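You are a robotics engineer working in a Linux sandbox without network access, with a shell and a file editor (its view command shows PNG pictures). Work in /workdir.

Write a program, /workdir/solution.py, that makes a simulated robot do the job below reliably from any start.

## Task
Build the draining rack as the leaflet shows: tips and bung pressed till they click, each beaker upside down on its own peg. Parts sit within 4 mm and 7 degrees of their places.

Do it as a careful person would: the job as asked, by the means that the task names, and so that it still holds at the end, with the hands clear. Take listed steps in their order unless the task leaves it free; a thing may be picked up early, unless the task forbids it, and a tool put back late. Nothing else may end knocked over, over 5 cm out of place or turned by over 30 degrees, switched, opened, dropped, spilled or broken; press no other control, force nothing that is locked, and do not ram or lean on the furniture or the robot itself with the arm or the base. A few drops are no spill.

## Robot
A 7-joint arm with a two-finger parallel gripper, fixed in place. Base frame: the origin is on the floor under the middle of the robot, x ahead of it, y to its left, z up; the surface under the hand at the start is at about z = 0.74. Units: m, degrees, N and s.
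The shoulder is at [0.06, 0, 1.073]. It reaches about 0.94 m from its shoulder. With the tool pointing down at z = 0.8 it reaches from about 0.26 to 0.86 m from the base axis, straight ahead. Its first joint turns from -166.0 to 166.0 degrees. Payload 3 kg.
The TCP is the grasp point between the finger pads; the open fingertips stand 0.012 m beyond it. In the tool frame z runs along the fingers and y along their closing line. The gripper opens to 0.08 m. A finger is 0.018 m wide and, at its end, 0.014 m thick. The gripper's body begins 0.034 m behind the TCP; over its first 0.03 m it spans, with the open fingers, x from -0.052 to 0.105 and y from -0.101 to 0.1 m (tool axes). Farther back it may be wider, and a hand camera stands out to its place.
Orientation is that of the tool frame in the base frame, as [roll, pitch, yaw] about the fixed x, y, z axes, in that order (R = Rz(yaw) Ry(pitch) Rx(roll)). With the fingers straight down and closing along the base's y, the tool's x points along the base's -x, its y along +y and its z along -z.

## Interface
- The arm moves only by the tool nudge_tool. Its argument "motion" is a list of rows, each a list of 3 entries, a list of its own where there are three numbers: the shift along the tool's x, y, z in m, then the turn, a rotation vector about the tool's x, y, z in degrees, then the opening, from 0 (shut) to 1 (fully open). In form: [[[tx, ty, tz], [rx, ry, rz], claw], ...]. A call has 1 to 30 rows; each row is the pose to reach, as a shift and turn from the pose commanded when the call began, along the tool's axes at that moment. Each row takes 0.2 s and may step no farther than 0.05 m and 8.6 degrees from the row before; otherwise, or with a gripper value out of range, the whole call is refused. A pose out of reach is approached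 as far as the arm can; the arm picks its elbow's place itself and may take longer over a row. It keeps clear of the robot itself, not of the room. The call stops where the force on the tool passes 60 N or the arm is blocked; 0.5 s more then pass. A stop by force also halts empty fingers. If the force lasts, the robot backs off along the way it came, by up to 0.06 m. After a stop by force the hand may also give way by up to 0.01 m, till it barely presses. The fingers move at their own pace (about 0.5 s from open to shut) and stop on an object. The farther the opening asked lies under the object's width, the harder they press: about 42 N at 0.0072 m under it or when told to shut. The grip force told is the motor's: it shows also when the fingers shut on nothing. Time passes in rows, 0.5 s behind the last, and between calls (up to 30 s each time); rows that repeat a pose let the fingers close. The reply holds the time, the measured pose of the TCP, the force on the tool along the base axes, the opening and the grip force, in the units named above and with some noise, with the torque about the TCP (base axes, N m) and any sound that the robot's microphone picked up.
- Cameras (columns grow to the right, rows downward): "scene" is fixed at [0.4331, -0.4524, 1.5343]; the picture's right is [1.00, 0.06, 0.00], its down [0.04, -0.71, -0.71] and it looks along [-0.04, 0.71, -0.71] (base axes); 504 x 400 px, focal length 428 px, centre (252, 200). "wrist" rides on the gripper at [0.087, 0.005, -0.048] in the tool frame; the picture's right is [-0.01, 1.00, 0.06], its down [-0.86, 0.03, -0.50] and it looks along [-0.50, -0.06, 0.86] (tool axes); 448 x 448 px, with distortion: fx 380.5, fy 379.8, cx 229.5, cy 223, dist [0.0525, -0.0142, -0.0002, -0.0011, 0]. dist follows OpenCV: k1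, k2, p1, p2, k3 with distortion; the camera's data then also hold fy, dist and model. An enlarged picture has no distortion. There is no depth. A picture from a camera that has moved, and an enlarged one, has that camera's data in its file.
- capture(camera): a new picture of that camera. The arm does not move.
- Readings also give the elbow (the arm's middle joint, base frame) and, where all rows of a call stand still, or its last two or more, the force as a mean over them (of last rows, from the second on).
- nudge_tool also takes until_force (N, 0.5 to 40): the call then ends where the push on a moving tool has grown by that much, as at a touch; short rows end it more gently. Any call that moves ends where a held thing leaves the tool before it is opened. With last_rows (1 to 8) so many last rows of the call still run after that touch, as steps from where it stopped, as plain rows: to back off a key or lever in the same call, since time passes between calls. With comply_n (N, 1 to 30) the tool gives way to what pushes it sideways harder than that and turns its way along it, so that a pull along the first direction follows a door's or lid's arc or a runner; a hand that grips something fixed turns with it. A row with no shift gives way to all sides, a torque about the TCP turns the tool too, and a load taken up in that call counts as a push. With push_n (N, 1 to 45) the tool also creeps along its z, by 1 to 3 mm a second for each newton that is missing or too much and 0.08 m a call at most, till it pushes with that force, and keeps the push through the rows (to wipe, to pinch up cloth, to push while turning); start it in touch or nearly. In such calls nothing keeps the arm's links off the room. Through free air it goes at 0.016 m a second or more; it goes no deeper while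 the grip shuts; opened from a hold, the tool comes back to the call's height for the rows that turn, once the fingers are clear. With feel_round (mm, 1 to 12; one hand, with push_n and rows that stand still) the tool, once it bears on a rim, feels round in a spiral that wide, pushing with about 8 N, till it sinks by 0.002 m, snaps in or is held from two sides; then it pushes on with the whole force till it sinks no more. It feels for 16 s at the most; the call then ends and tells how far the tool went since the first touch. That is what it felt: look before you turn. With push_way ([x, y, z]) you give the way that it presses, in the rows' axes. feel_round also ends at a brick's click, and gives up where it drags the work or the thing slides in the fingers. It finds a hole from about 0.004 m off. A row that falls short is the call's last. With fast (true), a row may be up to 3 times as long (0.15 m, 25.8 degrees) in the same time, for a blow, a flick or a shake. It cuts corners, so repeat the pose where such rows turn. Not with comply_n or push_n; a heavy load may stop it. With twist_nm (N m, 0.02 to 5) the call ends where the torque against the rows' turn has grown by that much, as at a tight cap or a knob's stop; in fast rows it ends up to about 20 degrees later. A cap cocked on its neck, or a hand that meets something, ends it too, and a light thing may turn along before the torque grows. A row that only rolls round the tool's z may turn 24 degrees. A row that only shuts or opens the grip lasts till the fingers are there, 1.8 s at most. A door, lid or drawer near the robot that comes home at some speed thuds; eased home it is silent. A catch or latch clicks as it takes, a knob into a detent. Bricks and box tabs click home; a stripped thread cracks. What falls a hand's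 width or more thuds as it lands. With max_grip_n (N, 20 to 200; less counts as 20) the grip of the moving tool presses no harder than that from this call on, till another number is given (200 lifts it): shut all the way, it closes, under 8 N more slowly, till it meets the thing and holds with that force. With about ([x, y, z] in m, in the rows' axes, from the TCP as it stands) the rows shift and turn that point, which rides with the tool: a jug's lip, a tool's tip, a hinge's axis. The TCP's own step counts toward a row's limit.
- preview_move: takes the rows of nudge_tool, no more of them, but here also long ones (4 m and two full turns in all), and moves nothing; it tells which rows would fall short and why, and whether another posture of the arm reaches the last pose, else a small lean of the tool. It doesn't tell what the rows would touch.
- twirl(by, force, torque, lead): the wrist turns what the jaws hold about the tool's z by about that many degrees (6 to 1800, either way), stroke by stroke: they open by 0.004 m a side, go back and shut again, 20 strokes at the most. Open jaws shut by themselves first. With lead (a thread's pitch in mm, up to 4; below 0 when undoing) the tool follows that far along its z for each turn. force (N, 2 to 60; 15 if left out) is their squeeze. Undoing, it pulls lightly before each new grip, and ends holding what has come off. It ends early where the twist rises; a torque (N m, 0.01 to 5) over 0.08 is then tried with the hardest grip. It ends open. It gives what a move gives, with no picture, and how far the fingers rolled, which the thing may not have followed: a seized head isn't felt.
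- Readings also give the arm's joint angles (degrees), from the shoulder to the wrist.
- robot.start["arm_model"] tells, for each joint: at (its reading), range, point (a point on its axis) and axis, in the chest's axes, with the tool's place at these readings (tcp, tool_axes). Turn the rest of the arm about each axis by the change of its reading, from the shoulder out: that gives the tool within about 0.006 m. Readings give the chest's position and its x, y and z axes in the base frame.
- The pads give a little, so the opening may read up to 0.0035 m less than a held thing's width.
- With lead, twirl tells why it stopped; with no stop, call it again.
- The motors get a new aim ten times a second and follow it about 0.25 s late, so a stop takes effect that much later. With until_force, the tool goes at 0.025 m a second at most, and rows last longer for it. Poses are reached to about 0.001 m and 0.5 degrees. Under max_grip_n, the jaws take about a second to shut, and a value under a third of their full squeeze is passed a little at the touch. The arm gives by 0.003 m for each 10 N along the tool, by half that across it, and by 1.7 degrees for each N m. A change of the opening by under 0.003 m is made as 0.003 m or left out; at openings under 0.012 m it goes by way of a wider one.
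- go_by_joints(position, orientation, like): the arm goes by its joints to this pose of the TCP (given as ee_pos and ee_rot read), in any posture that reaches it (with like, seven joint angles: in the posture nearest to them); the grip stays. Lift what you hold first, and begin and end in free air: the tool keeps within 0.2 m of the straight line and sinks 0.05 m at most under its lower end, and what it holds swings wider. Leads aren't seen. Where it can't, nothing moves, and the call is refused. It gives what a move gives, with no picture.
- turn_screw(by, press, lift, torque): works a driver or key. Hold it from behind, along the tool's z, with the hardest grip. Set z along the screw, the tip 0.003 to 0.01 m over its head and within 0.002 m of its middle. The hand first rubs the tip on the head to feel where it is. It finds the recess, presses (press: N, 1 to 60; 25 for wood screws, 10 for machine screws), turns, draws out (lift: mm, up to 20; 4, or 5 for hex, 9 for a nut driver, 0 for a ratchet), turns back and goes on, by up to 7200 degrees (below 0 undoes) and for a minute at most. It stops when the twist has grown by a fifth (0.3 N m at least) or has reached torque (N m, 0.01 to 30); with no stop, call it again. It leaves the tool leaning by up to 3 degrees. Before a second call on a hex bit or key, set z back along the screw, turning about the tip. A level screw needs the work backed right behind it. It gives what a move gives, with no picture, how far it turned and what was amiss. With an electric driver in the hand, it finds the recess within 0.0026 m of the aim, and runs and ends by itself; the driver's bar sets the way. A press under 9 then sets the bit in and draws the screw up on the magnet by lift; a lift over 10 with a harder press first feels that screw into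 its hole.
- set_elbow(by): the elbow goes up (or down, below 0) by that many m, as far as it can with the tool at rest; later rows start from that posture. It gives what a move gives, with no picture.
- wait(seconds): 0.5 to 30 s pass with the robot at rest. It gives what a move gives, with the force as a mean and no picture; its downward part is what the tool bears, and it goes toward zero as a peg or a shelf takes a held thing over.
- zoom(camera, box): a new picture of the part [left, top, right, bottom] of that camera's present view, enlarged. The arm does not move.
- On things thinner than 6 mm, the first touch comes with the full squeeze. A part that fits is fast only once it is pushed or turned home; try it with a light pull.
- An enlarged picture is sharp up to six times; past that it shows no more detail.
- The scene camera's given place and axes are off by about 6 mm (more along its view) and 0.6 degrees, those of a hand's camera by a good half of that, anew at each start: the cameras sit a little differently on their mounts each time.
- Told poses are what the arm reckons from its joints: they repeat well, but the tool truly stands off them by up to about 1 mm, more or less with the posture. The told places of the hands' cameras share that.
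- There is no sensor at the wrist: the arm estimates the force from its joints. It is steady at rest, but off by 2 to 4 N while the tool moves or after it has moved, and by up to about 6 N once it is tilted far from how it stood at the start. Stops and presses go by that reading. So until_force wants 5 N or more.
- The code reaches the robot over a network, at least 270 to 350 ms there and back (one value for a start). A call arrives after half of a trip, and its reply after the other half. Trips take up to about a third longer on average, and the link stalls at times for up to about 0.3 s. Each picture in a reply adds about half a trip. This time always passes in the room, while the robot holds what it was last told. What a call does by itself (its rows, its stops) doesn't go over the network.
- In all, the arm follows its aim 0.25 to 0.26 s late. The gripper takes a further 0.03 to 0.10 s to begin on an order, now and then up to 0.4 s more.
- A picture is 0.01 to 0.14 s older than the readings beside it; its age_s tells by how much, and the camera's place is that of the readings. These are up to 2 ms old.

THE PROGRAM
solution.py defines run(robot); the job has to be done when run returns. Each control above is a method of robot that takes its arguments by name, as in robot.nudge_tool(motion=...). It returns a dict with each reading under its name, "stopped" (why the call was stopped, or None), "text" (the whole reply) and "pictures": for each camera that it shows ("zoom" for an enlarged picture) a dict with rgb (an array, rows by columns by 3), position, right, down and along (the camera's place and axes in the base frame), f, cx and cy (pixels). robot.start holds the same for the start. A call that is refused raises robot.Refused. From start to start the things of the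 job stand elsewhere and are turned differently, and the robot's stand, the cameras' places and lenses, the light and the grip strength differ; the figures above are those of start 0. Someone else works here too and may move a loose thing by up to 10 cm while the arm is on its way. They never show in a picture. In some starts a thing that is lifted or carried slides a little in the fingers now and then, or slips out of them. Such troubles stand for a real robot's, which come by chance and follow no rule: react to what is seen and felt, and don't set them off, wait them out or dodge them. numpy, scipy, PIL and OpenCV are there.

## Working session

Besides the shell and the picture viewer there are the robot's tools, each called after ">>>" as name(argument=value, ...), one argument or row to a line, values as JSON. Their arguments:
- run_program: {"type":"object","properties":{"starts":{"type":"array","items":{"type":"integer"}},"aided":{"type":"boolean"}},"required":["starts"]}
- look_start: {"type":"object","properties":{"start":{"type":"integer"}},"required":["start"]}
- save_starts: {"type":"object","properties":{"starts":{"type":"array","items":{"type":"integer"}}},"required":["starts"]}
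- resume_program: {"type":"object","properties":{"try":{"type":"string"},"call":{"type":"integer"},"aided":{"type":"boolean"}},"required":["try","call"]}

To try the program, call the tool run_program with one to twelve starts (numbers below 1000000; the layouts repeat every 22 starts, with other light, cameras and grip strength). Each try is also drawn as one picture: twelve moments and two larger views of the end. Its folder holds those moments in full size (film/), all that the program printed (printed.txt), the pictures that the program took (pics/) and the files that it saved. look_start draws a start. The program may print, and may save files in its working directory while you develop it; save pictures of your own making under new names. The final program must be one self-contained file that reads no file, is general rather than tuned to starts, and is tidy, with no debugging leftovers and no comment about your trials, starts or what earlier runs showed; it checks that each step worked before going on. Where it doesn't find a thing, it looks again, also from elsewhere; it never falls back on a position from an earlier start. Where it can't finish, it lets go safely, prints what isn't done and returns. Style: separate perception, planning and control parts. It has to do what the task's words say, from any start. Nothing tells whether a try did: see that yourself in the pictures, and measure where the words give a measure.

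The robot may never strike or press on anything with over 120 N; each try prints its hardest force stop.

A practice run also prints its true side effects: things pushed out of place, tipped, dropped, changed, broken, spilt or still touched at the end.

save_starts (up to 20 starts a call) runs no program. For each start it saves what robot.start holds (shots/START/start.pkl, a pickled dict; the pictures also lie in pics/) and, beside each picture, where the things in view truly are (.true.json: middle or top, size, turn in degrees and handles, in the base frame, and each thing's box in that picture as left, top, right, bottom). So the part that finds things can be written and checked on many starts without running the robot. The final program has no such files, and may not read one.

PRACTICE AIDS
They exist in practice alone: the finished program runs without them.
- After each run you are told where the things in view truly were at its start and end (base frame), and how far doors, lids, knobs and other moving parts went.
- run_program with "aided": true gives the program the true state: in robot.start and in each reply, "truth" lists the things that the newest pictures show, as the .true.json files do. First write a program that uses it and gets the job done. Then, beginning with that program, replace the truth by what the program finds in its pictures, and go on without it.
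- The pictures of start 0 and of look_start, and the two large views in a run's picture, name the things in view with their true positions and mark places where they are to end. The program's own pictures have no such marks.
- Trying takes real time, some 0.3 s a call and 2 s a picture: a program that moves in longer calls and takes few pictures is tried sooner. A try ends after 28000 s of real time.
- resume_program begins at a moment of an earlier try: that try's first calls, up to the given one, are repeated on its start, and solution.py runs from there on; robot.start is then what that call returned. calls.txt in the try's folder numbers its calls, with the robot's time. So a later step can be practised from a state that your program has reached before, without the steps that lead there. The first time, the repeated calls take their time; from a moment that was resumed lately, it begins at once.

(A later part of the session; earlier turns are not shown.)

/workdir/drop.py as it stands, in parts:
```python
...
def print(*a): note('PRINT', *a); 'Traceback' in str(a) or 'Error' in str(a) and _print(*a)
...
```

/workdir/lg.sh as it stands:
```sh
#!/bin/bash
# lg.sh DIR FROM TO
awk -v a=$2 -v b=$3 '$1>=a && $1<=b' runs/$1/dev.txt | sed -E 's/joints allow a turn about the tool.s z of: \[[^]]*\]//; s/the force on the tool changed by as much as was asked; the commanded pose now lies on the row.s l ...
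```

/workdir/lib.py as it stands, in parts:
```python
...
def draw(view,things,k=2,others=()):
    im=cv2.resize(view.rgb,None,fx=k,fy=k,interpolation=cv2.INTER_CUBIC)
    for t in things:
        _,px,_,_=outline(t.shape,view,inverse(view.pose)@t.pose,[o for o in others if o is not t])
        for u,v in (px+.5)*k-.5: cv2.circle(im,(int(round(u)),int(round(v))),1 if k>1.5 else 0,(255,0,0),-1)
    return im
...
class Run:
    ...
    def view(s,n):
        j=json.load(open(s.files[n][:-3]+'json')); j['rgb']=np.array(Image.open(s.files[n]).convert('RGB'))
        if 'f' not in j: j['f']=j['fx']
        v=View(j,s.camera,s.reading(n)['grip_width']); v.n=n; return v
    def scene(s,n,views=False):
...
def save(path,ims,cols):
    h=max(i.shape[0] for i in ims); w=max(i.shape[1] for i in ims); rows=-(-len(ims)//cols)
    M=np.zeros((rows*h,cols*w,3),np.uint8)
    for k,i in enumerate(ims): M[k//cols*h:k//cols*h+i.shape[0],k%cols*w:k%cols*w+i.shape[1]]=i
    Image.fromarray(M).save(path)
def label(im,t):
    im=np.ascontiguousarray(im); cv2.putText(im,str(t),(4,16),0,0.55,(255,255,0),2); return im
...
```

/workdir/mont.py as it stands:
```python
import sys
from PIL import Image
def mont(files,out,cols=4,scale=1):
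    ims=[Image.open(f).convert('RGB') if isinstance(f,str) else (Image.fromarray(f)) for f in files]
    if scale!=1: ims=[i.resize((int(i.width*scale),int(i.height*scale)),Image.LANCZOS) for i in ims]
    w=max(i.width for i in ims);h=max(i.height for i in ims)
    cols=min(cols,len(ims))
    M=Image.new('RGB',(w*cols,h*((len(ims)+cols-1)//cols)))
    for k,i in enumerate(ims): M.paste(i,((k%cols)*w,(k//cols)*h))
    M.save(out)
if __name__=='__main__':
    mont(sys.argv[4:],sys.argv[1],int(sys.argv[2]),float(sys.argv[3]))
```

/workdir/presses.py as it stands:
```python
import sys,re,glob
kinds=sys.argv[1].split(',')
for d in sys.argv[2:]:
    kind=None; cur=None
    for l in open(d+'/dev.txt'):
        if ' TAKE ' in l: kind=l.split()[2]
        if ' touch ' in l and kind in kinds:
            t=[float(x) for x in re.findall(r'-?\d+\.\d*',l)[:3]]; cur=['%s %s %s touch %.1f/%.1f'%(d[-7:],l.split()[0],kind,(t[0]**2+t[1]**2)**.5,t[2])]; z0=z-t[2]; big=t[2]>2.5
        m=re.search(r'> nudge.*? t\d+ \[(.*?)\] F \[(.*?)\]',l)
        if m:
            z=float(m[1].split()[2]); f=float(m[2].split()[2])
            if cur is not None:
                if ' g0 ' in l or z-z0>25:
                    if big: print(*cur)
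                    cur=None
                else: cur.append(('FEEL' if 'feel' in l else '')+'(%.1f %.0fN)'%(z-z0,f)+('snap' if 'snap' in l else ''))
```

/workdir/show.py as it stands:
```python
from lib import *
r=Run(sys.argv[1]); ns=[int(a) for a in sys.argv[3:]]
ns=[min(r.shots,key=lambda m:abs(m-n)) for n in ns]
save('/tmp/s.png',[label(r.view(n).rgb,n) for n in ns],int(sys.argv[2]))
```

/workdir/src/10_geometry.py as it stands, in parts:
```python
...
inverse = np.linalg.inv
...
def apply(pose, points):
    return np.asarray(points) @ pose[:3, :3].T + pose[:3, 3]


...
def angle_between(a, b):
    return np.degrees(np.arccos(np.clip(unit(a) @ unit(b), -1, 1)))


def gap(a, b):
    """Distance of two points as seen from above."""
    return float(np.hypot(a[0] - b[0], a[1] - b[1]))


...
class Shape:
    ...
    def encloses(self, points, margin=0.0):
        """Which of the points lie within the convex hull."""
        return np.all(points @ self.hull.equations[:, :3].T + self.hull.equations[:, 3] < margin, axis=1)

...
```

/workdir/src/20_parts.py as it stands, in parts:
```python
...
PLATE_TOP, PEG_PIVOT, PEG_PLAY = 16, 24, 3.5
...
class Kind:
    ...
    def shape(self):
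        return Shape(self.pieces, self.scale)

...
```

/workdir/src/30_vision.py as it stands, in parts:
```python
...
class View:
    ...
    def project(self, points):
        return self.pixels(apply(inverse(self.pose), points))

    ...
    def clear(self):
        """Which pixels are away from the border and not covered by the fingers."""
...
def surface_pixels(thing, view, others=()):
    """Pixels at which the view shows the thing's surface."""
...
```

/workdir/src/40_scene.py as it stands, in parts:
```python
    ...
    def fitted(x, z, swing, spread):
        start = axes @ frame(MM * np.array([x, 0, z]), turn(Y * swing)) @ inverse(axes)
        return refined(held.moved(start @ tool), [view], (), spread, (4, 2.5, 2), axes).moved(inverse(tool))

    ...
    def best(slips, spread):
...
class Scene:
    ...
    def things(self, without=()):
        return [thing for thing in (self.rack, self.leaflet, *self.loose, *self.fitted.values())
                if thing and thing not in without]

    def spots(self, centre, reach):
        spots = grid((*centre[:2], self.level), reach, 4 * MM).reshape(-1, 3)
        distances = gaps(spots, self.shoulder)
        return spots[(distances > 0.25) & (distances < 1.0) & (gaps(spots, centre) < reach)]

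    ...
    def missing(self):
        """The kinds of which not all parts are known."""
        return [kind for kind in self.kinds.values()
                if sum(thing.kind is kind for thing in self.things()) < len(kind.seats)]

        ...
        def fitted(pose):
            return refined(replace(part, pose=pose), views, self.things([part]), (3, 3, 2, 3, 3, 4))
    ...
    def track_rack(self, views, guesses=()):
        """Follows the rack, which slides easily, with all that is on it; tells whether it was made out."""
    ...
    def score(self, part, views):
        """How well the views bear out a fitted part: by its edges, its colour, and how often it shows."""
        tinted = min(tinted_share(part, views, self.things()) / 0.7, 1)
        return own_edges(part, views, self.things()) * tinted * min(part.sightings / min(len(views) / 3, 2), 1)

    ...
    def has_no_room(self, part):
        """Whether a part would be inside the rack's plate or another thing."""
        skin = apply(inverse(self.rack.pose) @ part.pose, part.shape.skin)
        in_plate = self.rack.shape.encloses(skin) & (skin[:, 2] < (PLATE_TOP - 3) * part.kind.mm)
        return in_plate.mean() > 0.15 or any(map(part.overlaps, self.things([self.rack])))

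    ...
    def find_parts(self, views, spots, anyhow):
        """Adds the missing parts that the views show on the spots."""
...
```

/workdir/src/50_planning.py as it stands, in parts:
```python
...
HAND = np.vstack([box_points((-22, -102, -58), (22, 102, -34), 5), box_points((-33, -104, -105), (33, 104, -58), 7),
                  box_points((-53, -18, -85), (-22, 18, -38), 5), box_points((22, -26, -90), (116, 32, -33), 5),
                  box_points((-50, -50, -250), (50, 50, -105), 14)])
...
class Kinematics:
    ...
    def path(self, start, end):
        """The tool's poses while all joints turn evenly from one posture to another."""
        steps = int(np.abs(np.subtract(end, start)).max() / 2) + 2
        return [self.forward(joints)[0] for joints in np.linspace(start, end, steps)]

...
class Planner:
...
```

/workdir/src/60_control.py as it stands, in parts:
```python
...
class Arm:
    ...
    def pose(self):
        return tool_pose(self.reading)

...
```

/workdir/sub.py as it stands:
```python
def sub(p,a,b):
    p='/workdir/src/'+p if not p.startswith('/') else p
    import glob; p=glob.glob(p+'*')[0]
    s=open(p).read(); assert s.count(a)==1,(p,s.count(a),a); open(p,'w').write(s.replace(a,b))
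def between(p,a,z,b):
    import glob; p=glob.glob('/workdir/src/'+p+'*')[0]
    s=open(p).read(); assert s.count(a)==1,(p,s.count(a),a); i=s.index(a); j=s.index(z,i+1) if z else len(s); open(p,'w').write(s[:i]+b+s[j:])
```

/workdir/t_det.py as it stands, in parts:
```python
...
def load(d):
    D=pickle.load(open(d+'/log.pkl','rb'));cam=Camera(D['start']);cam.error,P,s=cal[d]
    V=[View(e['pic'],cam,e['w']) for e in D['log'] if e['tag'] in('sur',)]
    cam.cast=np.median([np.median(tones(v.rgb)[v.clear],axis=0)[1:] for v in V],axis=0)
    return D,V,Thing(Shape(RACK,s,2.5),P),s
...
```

```bash
cd /workdir && python3 presses.py bung runs/023* | cut -c1-220; ./lg.sh 023_start8 92 150 | grep -v '> nudge\|> go_by' | cut -c1-190
```

```text
_start1 250 bung touch 1.7/6.3 (5.7 15N) (4.0 24N) (2.4 28N) (2.2 34N) (-1.8 32N)snap (-1.7 4N)
_start2 129 bung touch 0.7/7.0 (5.6 16N) (5.0 32N) (-0.9 26N)snap (-0.9 5N)
_start3 145 bung touch 0.3/2.6 (2.6 17N) (2.6 32N) (2.6 41N) (2.5 50N) (2.5 51N) (2.5 0N)
_start3 190 bung touch 1.0/2.6 (2.5 16N) (2.5 31N) (2.5 41N) (2.4 51N) (2.6 0N)
start49 106 bung touch 1.3/6.8 (5.9 14N) (5.6 27N) (2.2 29N) (-1.3 29N)snap (-1.3 4N)
_start5 126 bung touch 0.9/3.7 (2.8 9N) (-0.3 15N)snap (-0.3 24N) (-0.3 -3N)
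_start7 108 bung touch 0.3/4.4 (-0.5 9N)snap (-0.5 31N) (-0.5 8N)
 92 rack [-0.3 0.2 -0. ] [-0. -0. 0.1] q 0.77 s 0.98
 92 update dish True 2 [-0.4 0.6 -0. ] [0.2 -0. 0.3] q 0.76 z 14.9 tilt 0.3
 92 SEATED dish 0 True q 0.76 [0.4 -0.4 0.3] tilt 0.3
 92 TAKE bung [375. 491.4 747.2] Seat tilt 1>0 cost 1.0 pitch 0 w 20 real 681
 96 update bung True 2 [1.2 -0.1 -1.2] [-0. -1.3 0.3] q 0.42 z 3.1 tilt 1.6
 96 unconfirmed bung [376.2 491. 746. ] q 0.01 s 1.01
 96 PRINT Setback at the bung: the bung is no longer where it was
 97 SEARCH_NEAR [376. 491.3 746. ]
106 rack [-0.2 -0.1 -0.6] [0. 0. -0.] q 0.58 s 0.61
106 found bung [450.3 486.8 746. ] score 0.59>0.59 tilt 91 flip 0.71
106 missing [] level 731.7 scale 0.944 [42.5 -116.1 146.4 81.4]
106 TAKE beaker [461. 532.1 768.3] Spot tilt 1>0 cost 0.0 pitch 0 w 47 real 715
110 update beaker True 2 [-0.6 -0. -0.2] [-0. 0.3 -3.2] q 0.59 z 4.4 tilt 0.4
114 update beaker True 3 [-0.1 0.1 -0.1] [0.1 0.2 -1.5] q 0.61 z 4.3 tilt 0.3
117 hand beaker 0 w 45.8 r 0.81 | [-0.3 0.6 -0.1] [-0.2 -0.1 -0.1] q 0.87 | [0.2 0.6 -1.3] [-0.2 0.3 0. ] q 0.89 | [0.1 0.6 -1. ] [-0.3 0.6 -0. ] q 0.90
119 hand beaker 0 w 45.8 r 0.81 | [0. -0. -0.1] [-0. 0.1 -0. ] q 0.89 | [0.5 -0. -1.1] [-0. 0.6 0.1] q 0.90 | [0.4 -0. -0.7] [-0.1 1. 0. ] q 0.92
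120 down [0.2 0.2 -2.1] [-0.1 -0. 0.2]
125 rack [0.1 -0.2 0.9] [0. 0. 0.] q 0.72 s 0.35
125 update beaker True 2 [0.7 -0.3 0.5] [0.8 -0. 1.3] q 0.68 z 0.1 tilt 0.7
125 TAKE bung [450.3 486.8 746. ] Spot tilt 91>90 cost 3.7 pitch 96 w 20 real 757
131 update bung True 3 [0.1 0. 0.3] [0.2 0.4 -0. ] q 0.68 z 4.7 tilt 91.1
134 update bung True 4 [0. -0. -0.1] [2.2 0.3 0.6] q 0.68 z 4.7 tilt 90.7
137 hand bung 0 w 18.2 r 0.90 | [-0.2 0.2 -0.1] [-0. 0. -0.] q 0.86 | [-0.2 0.2 -0.1] [-0. 0. -0.] q 0.86 | [-1.1 0.2 0.6] [-0. 0.4 -0.1] q 0.88
139 hand bung 0 w 18.2 r 0.90 | [-0. 0.1 0. ] [-0. -0. -0.] q 0.85 | [-0.1 0.1 0.1] [0. -0.1 -0. ] q 0.87 | [-0.9 0. 0.5] [0. -0.5 -0.1] q 0.87
140 down [0.3 -0.2 -1.1] [-0. 0.1 -0. ]
142 SEARCH_NEAR [589.2 -334.4 742.4]
```

```bash
cd /workdir && grep -h "found bung" runs/023_start8/dev.txt | head -3; ./lg.sh 023_start8 92 97 | cut -c1-170; python3 show.py 023_start8 3 94 96 100; cat runs/023_start8/printed.txt | tail -3
```

```text
 41 found bung [375.  491.5 747.3] score 0.72>0.72 tilt 0 flip 0.78
 50 found bung [375.  491.4 747.2] score 0.73>0.73 tilt 1 flip 0.78
106 found bung [450.3 486.8 746. ] score 0.59>0.59 tilt 91 flip 0.71
 92 rack [-0.3 0.2 -0. ] [-0. -0. 0.1] q 0.77 s 0.98
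 92 update dish True 2 [-0.4 0.6 -0. ] [0.2 -0. 0.3] q 0.76 z 14.9 tilt 0.3
 92 SEATED dish 0 True q 0.76 [0.4 -0.4 0.3] tilt 0.3
 92 TAKE bung [375. 491.4 747.2] Seat tilt 1>0 cost 1.0 pitch 0 w 20 real 681
 93 > nudge 12 t243 [302. 505.9 908. ] F [-2. 1.4 1.4] w12.0 g0 j3 16
 95 > nudge 11 t247 [375. 491.1 803.1] F [-2.4 -0.4 -0.9] w29.0 g0 j3 23
 96 update bung True 2 [1.2 -0.1 -1.2] [-0. -1.3 0.3] q 0.42 z 3.1 tilt 1.6
 96 unconfirmed bung [376.2 491. 746. ] q 0.01 s 1.01
 96 PRINT Setback at the bung: the bung is no longer where it was
 97 > nudge 6 t250 [375.5 490.9 842.6] F [-2. 0.5 -1.7] w29.0 g0 j3 26
 97 SEARCH_NEAR [376. 491.3 746. ]
real 2559 s, cpu 473 s, 889 calls
dish 62 ok 92; bung no drop FAIL 199; hoop 281 FAIL 330; insert 388 FAIL 496; peg 536 FAIL 650; tip 716 FAIL 774; beaker 810 FAIL 885
```

View /tmp/s.png

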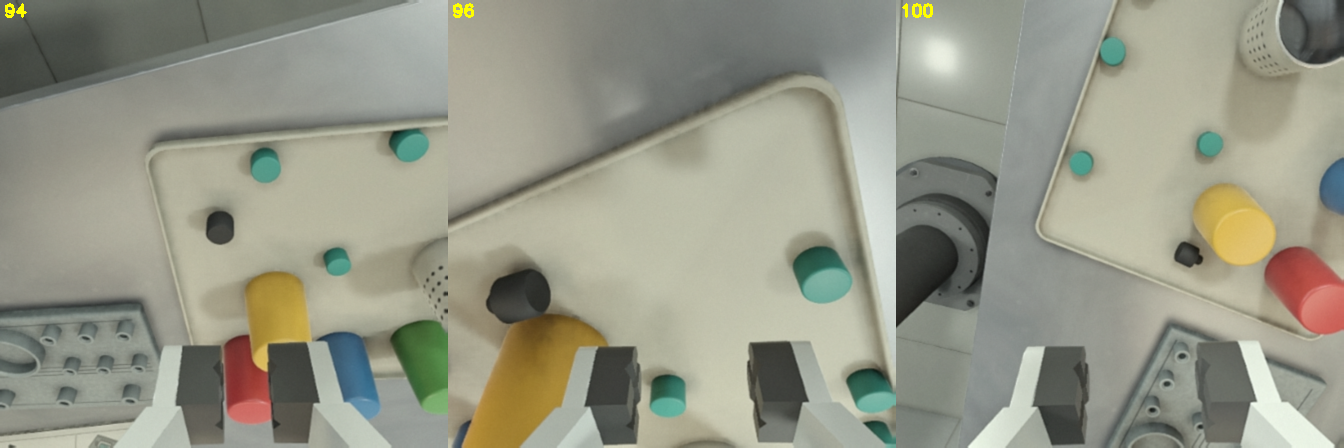

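```bash
cd /workdir && cat > cases.py <<'E'
from lib import *
import re
# collect the scenes in which a part is astray at next_move
C=[]
for d in sorted(sum((glob.glob(a) for a in sys.argv[1:]),[])):
    r=Run(d); seen=[]
    for i,st in enumerate(r.states):
        for j,(k,p,h) in enumerate(st['loose']):
            tilt=angle_between(p[:3,2],Z)
            if tilt>15 and not any(k==k2 and gap(p[:3,3],p2)<.04 for k2,p2 in seen):
                seen.append((k,p[:3,3])); C.append((os.path.basename(d),i,j,k,st['n'],tilt))
pickle.dump(C,open('cases.pkl','wb')); print(len(C))
for n,c in enumerate(C): print(n,c[0][9:],c[3],c[4],'%.0f'%c[5],end=' | ')
E
python3 cases.py 'runs/023*'
cat >> lib.py <<'E'
_runs={}
def case(n):
    d,i,j,k,call,tilt=pickle.load(open('/workdir/cases.pkl','rb'))[n]
    if d not in _runs: _runs.clear(); _runs[d]=Run(d)
    r=_runs[d]; keep=r.states; r.states=keep[:i+1]; sc=r.scene(call); r.states=keep
    for key in [key for key,t in sc.fitted.items() if t.pose[0,3]<-1]: del sc.fitted[key]
    return r,sc,sc.loose[j],Planner(r.kin,r.camera,sc),call
def plan_view(sc,part=None,tools=(),k=420,extra=()):
    im=np.full((int(1.25*k),int(1.75*k),3),255,np.uint8)
    P=lambda p:np.int32(np.c_[(1.0-np.asarray(p).reshape(-1,3)[:,1])*k,(1.1-np.asarray(p).reshape(-1,3)[:,0])*k])
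    for q in P(sc.table): cv2.circle(im,tuple(map(int,q)),2,(215,240,215),-1)
    for rr in (.4,.6,.8): cv2.circle(im,tuple(map(int,P(sc.shoulder)[0])),int(rr*k),(200,200,200),1)
    for q in P(sc.bumps): cv2.circle(im,tuple(map(int,q)),0,(150,100,0),-1)
    for t in [*sc.things(),*extra]: cv2.polylines(im,[cv2.convexHull(P(t.corners))],True,(255,0,0) if t is part or t in extra else (0,0,0),2 if t is part else 1)
    for t in tools:
        for q in P(apply(t,HAND)): cv2.circle(im,tuple(map(int,q)),0,(0,0,255),-1)
    return im
E
```

```text
51
0 0 peg 312 80 | 1 0 tip 460 88 | 2 1 dish 74 163 | 3 1 bung 147 27 | 4 1 hoop 318 88 | 5 1 hoop 375 91 | 6 1 pot 439 90 | 7 1 peg 657 92 | 8 10 pot 347 90 | 9 10 pot 356 90 | 10 10 peg 455 93 | 11 10 tip 612 90 | 12 2 peg 471 105 | 13 2 tip 580 89 | 14 3 bung 96 89 | 15 3 bung 122 90 | 16 3 hoop 294 89 | 17 3 peg 546 91 | 18 3 beaker 779 93 | 19 4 hoop 244 87 | 20 4 pot 313 90 | 21 4 peg 394 87 | 22 4 peg 772 92 | 23 4 tip 884 90 | 24 49 peg 338 93 | 25 5 hoop 216 16 | 26 5 peg 389 90 | 27 5 peg 417 92 | 28 5 beaker 732 95 | 29 6 bung 113 180 | 30 6 bung 138 90 | 31 6 hoop 320 89 | 32 6 hoop 345 84 | 33 6 insert 458 90 | 34 6 beaker 832 93 | 35 6 beaker 919 95 | 36 7 dish 74 22 | 37 7 hoop 183 89 | 38 7 hoop 208 88 | 39 7 beaker 688 106 | 40 8 bung 106 91 | 41 8 bung 151 91 | 42 8 insert 398 109 | 43 8 peg 546 93 | 44 8 tip 726 177 | 45 8 beaker 820 180 | 46 9 grate 134 138 | 47 9 grate 159 138 | 48 9 hoop 228 101 | 49 9 hoop 254 85 | 50 9 peg 574 94 | 
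```

```bash
cd /workdir && cat > vc.py <<'E'
from lib import *
ims=[]
for n in map(int,sys.argv[2:]):
    r,sc,p,pl,call=case(n)
    vs=[r.view(m) for m in r.shots if m<=call][-4:]
    v=max(vs,key=lambda v:len(surface_pixels(p,v,sc.things([p]))))
    ims.append(label(cv2.resize(draw(v,[p],1),None,fx=.75,fy=.75,interpolation=cv2.INTER_AREA),'%d %s'%(n,p.kind.name)))
save('/tmp/s.png',ims,int(sys.argv[1]))
E
sed -i 's/vs=\[r.view(m) for m in r.shots if m<=call\]\[-4:\]/vs=[r.view(m) for m in [m for m in r.shots if m<=call][-4:]]/' vc.py
python3 vc.py 5 1 13 23 44 28 34 35 39 10 17 24 43 4 16 19 25 33 8 2 7 
cat > vp.py <<'E'
from lib import *
ims=[]
for n in map(int,sys.argv[2:]):
    r,sc,p,pl,call=case(n); ims.append(label(plan_view(sc,p),n))
save('/tmp/p.png',ims,int(sys.argv[1]))
E
python3 vp.py 2 17 27 19 49
```

```text
(no output)
```

View /tmp/s.png

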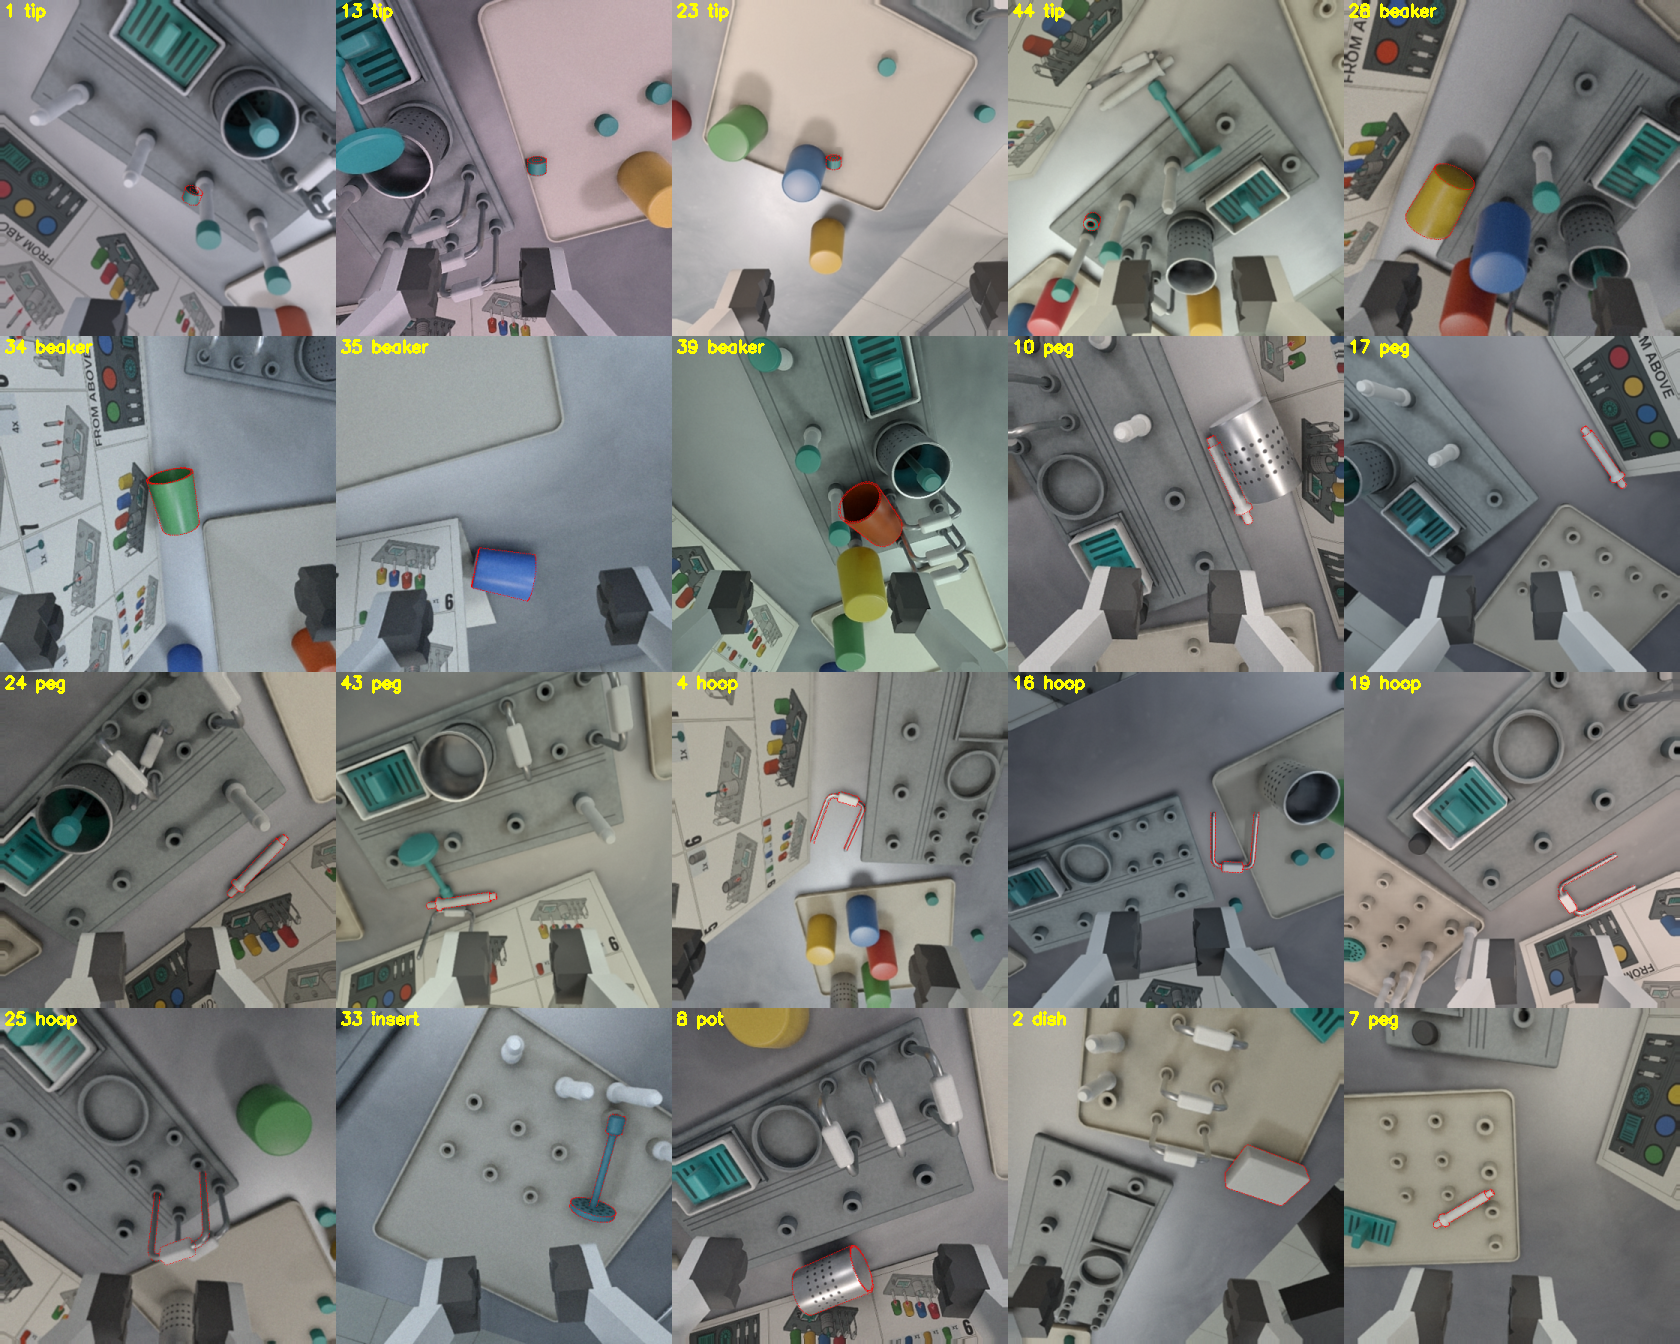

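View /tmp/p.png

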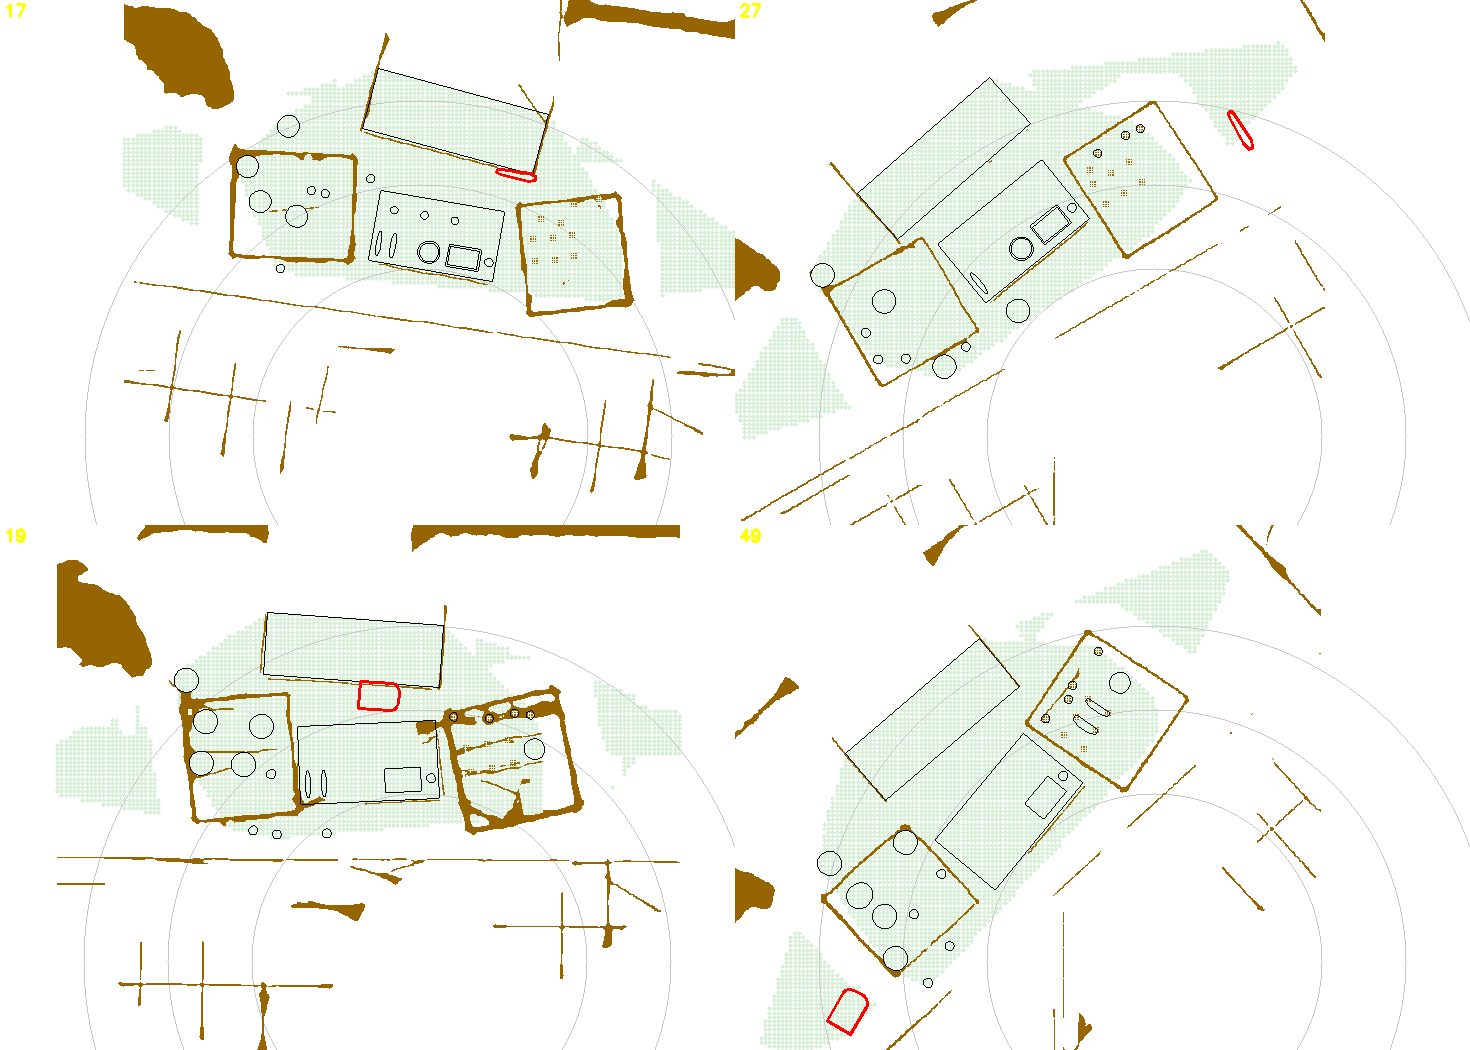

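```bash
cd /workdir && ./lg.sh 023_start1 662 667 | cut -c1-150; ./lg.sh 023_start1 681 683 | cut -c1-150;  ./lg.sh 023_start8 404 407 | cut -c1-150; ./lg.sh 023_start8 828 842 | grep -v update| cut -c1-190; cat > nw.py <<'E'
from lib import *
NAMES=dict(hoop='hoop',tip='tip',beaker='beaker',insert='insert',grate='grate',bung='bung',peg='cup peg')
ims=[]
for a in sys.argv[2:]:
    d,k,n=a.split(':'); n=int(n); r=Run(d if '_' in d else '023_start'+d); best=None
    for m in [m for m in r.shots if n<m<n+46]:
        for t in r.calls[m-1][2]['truth']:
            if NAMES[k] in t['name'] and (t.get('tilt',0)>10 or k in('grate','insert','bung')):
                v=r.view(m); c=np.array(t['centre']); px=v.project(c); dist=np.linalg.norm(v.pose[:3,3]-c)+np.linalg.norm(px-224)/2000
                if best is None or dist<best[0]: best=(dist,v,px,t,m)
    if best:
        _,v,px,t,m=best; print(a,m,t['centre'],t.get('tilt'),t['foot_top_z'])
        x,y=np.clip(px.astype(int)-110,0,228); ims.append(label(cv2.resize(v.rgb[y:y+220,x:x+220],(330,330),interpolation=cv2.INTER_CUBIC),a))
    else: print(a,'not in view'); ims.append(label(cv2.resize(r.view([m for m in r.shots if m>n][1]).rgb,(330,330)),a))
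save('/tmp/s.png',ims,int(sys.argv[1]))
E
python3 nw.py 5 49:hoop:173 8:hoop:281 1:beaker:924 1:insert:514 2:insert:316 7:insert:297 4:grate:106 8:beaker:845 1:bung:137 3:bung:146
```

```text
662 > nudge 12 t1552 [696.4 224.5 805.8] F [-0.8 0.6 1.6] w22.1 g0 j3 -12
663 update peg True 3 [0.4 -0.3 -0.7] [1. 9.4 -0.6] q 0.53 z 3.6 tilt 92.2
664 > nudge 4 t1555 [696.3 223.9 778.8] F [-2.1 1. 1.2] w22.1 g0 j3 -12
665 > nudge 7 {'until_force': 8} t1557 [696.5 224.5 771.9] F [0. 1.5 3.2] w22.1 g0 j3 -12 stopped in row 5: TOUCH
665 PRINT Setback at the peg: the fingers met something on their way to the peg
666 > nudge 6 t1559 [696.7 224.5 811.6] F [-0.6 0.9 0.9] w22.1 g0 j3 -12
666 SEARCH_NEAR [691.8 193.2 748.9]
667 > nudge 1 t1560 [696.5 224.2 826.6] F [1.1 1.5 2. ] w22.1 g0 j3 -12
681 update peg True 3 [0.6 0. -1.1] [0.7 4. -0.4] q 0.55 z 3.7 tilt 92.3
682 > nudge 4 t1592 [696.7 224.7 779.6] F [1. 1.3 0.7] w22.1 g0 j3 -13
683 > nudge 7 {'until_force': 8} t1594 [697. 225.3 772. ] F [-1.4 1.8 3.3] w21.8 g0 j3 -13 stopped in row 5: TOUCH
683 PRINT Setback at the peg: the fingers met something on their way to the peg
404 update insert True 3 [0.2 0. -0. ] [-0. 0.1 -0.1] q 0.78 z 0.6 tilt 109.2
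405 > nudge 4 t949 [674.1 186.3 811.9] F [-3.2 -1.8 1.7] w23.9 g0 j3 -13
406 > nudge 15 {'until_force': 8} t952 [675.5 185.8 789.8] F [-3.8 -3. 2.8] w23.9 g0 j3 -12 stopped in row 8: TOUCH
406 PRINT Setback at the insert: the fingers met something on their way to the insert
407 > nudge 6 t954 [674.2 185.8 829.8] F [-3.3 -2.6 -0.8] w23.9 g0 j3 -13
407 SEARCH_NEAR [638. 184.9 754.7]
828 > nudge 4 t1913 [668.8 273.8 815.5] F [-2. -0.6 1.6] w61.0 g0 j3 -11
829 > nudge 7 {'until_force': 8} t1915 [668.8 273.8 791.7] F [-2.6 -2. -0.2] w61.0 g0 j3 -10
831 > nudge 2 {'max_grip_n': 20} t1918 [668.8 273.8 791.9] F [-2.7 -1.9 -0.3] w51.5 g18 j3 -10
832 > nudge 5 t1920 [668.6 273.8 821.4] F [-3.4 -1.8 -1.8] w51.5 g18 j3 -10
833 hand beaker 1 w 51.5 r 0.78 | [-0.4 0.1 -0.4] [0.2 0.2 0.2] q 0.80 | [1.3 0.2 -2.4] [0.2 0.1 0.1] q 0.85 | [1.5 0.2 -2.6] [0.3 0.1 0.3] q 0.86
834 > nudge 23 t1926 [616.3 -340. 806.7] F [-2.6 -1. 1.3] w51.5 g17 j3 -8
835 hand beaker 0 w 51.5 r 0.78 | [-0.1 0. 0. ] [0. -0.2 0. ] q 0.86 | [-0.1 0. -0. ] [0. -0.2 0. ] q 0.86 | [-0.1 0. 0. ] [0. -0.2 0. ] q 0.86
836 > nudge 13 {'until_force': 6} t1931 [616.1 -339.9 757.4] F [0.5 -1.5 2.9] w51.5 g19 j3 -6
836 PRINT Setback at the beaker: the beaker didn't touch down
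837 > nudge 6 t1933 [615.7 -340.2 796.4] F [-1. -1.9 -2.1] w51.5 g18 j3 -8
838 hand beaker 2 w 51.5 r 0.78 | [-0.2 -0.2 0. ] [-0. -0.2 -0. ] q 0.34 | [-0.2 -0.2 -0.5] [-0. -0.7 -0. ] q 0.38 | [-3.2 -0.1 3.9] [-0.1 -10.5 -0.1] q 0.91
839 > nudge 8 t1936 [618.2 -338.6 823.1] F [-2. -0.8 0.5] w51.5 g19 j3 -30
840 hand beaker 0 w 51.5 r 0.78 | [0. -0. -0.] [-0. -0. 0.] q 0.86 | [0.1 -0. -0.2] [-0. -0. -0.] q 0.87 | [0. -0. 0.1] [0.1 2.2 0.2] q 0.87
841 > nudge 13 {'until_force': 6} t1940 [617.9 -340.2 785. ] F [-1.7 -1.5 0.9] w51.5 g18 j3 -29 stopped in row 11: TOUCH
841 down [-0.2 -0.6 -8.7] [0. -0.1 -0.1]
842 > nudge 2 t1941 [618. -340.2 785.2] F [-1.6 -1.6 1. ] w60.5 g0 j3 -29
49:hoop:173 178 [0.471, 0.369, 0.797] 180 [0.751, 0.843]
8:hoop:281 325 [0.706, 0.188, 0.775] 180 [0.731, 0.818]
1:beaker:924 not in view
1:insert:514 518 [0.428, 0.433, 0.806] 0 [0.757, 0.856]
2:insert:316 324 [0.51, 0.252, 0.807] 129 [0.751, 0.862]
7:insert:297 301 [0.423, 0.194, 0.818] 0 [0.768, 0.867]
4:grate:106 110 [0.494, 0.043, 0.795] 17 [0.766, 0.824]
8:beaker:845 851 [0.727, -0.538, 0.756] 94 [0.718, 0.794]
1:bung:137 not in view
3:bung:146 not in view
```

View /tmp/s.png

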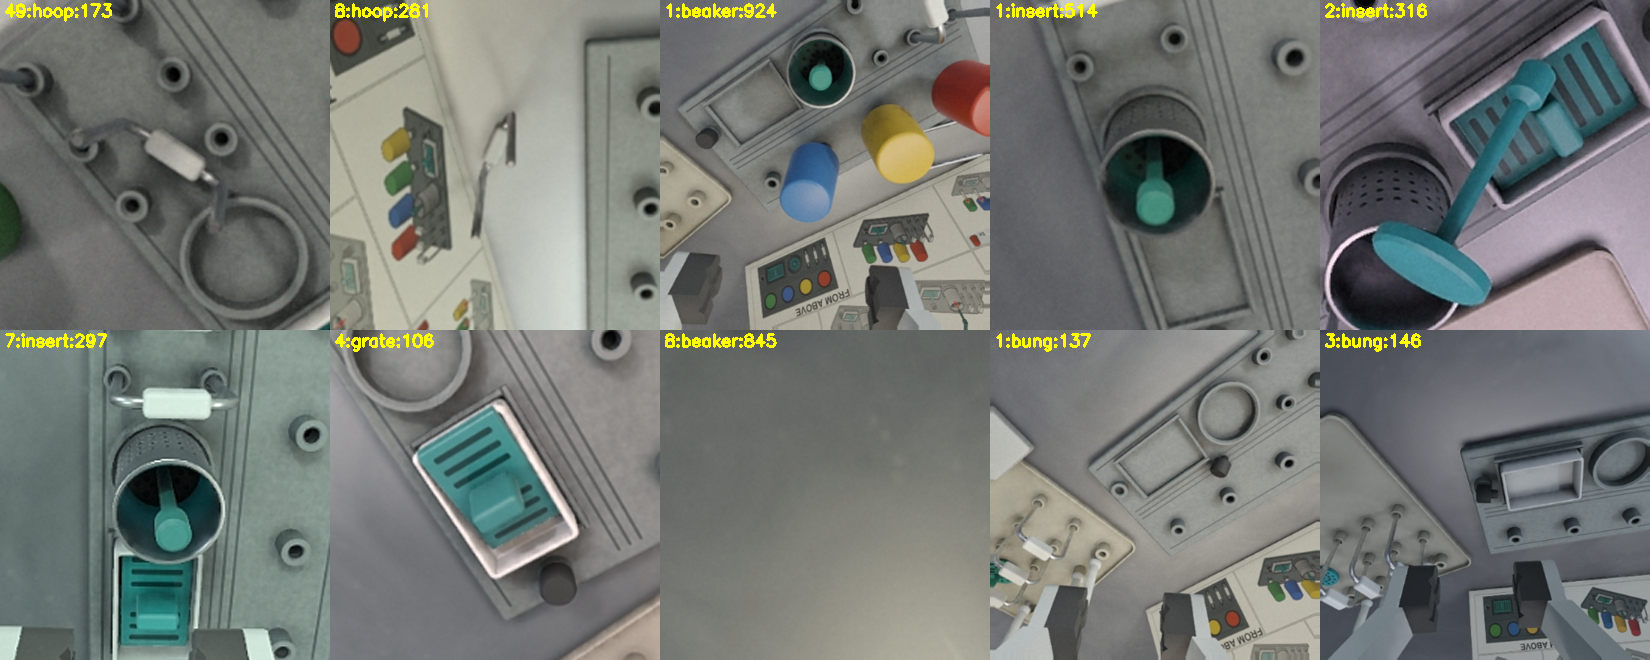

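```bash
cd /workdir && cat > /tmp/e4.py <<'E'
from sub import *
between('40','''    def has_no_room(self, part):''','''    def least_score''','''    def has_no_room(self, part):
        """Whether a part would be inside the rack's plate or another thing; unlike ones may nest on the rack."""
        skin = apply(inverse(self.rack.pose) @ part.pose, part.shape.skin)
        in_plate = self.rack.shape.encloses(skin) & (skin[:, 2] < (PLATE_TOP - 3) * part.kind.mm)
        unlike = [other for other in self.fitted.values() if other.kind.tint != part.kind.tint]
        return in_plate.mean() > 0.15 or any(map(part.overlaps, self.things([self.rack, *unlike])))

''')
E
python3 /tmp/e4.py
cat > t_near.py <<'E'
from lib import *
# t_near.py run:call ... replays the first near search after that call
ims=[]
for a in sys.argv[1:]:
    d,n=a.split(':'); n=int(n); r=Run(d if '_' in d else '023_start'+d)
    l=next(l for l in open(r.d+'/dev.txt') if 'SEARCH_NEAR' in l and int(l.split()[0])>=n); n=int(l.split()[0])
    place=np.array([float(x) for x in l[l.index('[')+1:l.index(']')].split()])/1000
    keep=r.states; r.states=keep[:next(i for i,s in enumerate(keep) if s['n']==n)+1]; sc=r.scene(n,True)
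    end=next(int(l.split()[0]) for l in open(r.d+'/dev.txt') if ' missing' in l and int(l.split()[0])>n)
    views=[r.view(m) for m in r.shots if n<m<=end]
    import lib; lib.note=lambda *a:None
    sc.track_rack(views); t=time.time(); k=len(sc.loose); miss=[k.name for k in sc.missing()]
    sc.find_parts(views,sc.spots(place,0.15),True)
    print(a,miss,len(views),'%.0fs'%(time.time()-t),'FOUND',*['%s %s t%.0f s%.2f'%(p.kind.name,np.int32(p.middle*1000),p.tilt,sc.score(p,views)) for p in sc.loose[k:]],'| best',*['%s t%.0f s%.2f%s'%(np.int32(p.middle*1000),p.tilt,s,'X'*bool(sc.has_no_room(p) and not sc.loose[k:])) for p,s in sorted(sc.found,key=lambda a:-a[1])[:3]])
    for v in views:
        p=(sc.loose[k:] or [max(sc.found,key=lambda a:a[1])[0]])[0]; x,y=np.clip(v.project(p.middle).astype(int)-80,0,288)*2
        ims.append(label(draw(v,[p],2)[y:y+320,x:x+320],a))
    ims+=[0*ims[0]]*(-len(ims)%4)
save('/tmp/s.png',ims,4)
E
python3 t_near.py 1:924 1:514 7:297 4:106;  python3 t_near.py 49:173 8:281 2:316 3:123; ./lg.sh 023_start3 112 140 | grep -v '> \|rack' | cut -c1-150
```

```text
1:924 ['beaker'] 4 7s FOUND beaker [529 439 824] t5 s0.58 | best [527 445 759] t174 s0.24 [528 439 817] t6 s0.20 [521 442 770] t164 s0.19
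1:514 ['insert'] 4 2s FOUND insert [427 432 806] t0 s0.43 | best [427 432 806] t0 s0.44 [427 432 806] t0 s0.43 [427 432 806] t0 s0.42
7:297 ['insert'] 4 3s FOUND insert [423 193 817] t0 s0.50 | best [423 193 817] t0 s0.50 [423 193 817] t0 s0.50 [423 193 817] t0 s0.50
4:106 ['grate'] 4 4s FOUND grate [493  43 794] t17 s0.48 | best [493  43 794] t17 s0.48 [492  53 765] t158 s0.31 [494  50 783] t139 s0.26
49:173 ['hoop'] 4 9s FOUND | best [423 419 796] t5 s0.57X [423 419 796] t5 s0.57X [471 368 804] t0 s0.21
8:281 ['hoop'] 4 6s FOUND | best [707 188 775] t0 s0.20 [721 238 783] t1 s0.19 [514 187 752] t90 s0.17
2:316 ['insert'] 4 3s FOUND | best [453 271 745] t102 s0.11X [452 273 762] t103 s0.10X [520 259 770] t103 s0.10X
3:123 ['bung'] 4 1s FOUND bung [ 441 -632  753] t2 s0.42 | best [ 441 -632  754] t2 s0.41 [ 439 -635  758] t95 s0.40 [ 442 -629  757] t79 s0.39
113 SEARCH_NEAR [438. -637. 757.3]
122 found bung [438.7 -632.2 757.1] score 0.66>0.66 tilt 90 flip 0.80
122 missing [] level 747.9 scale 0.936 [25.2 77.6 -126.2 139.5]
122 PRINT Setback at the bung: there is no room to grip the bung
123 SEARCH_NEAR [438.7 -632.2 757.1]
131 found bung [441.3 -632.9 753.9] score 0.41>0.42 tilt 2 flip 0.79
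131 missing [] level 747.9 scale 0.936 [25.2 77.6 -126.2 139.5]
131 TAKE bung [441.3 -632.9 753.9] Seat tilt 2>0 cost 1.2 pitch 0 w 20 real 742
135 update bung True 2 [0.4 0.6 1.3] [1.6 -1. -0.1] q 0.36 z -3.8 tilt 1.4
138 update bung True 3 [0.9 0.2 -0.4] [0.8 -3. -0.5] q 0.37 z -4.3 tilt 2.2
```

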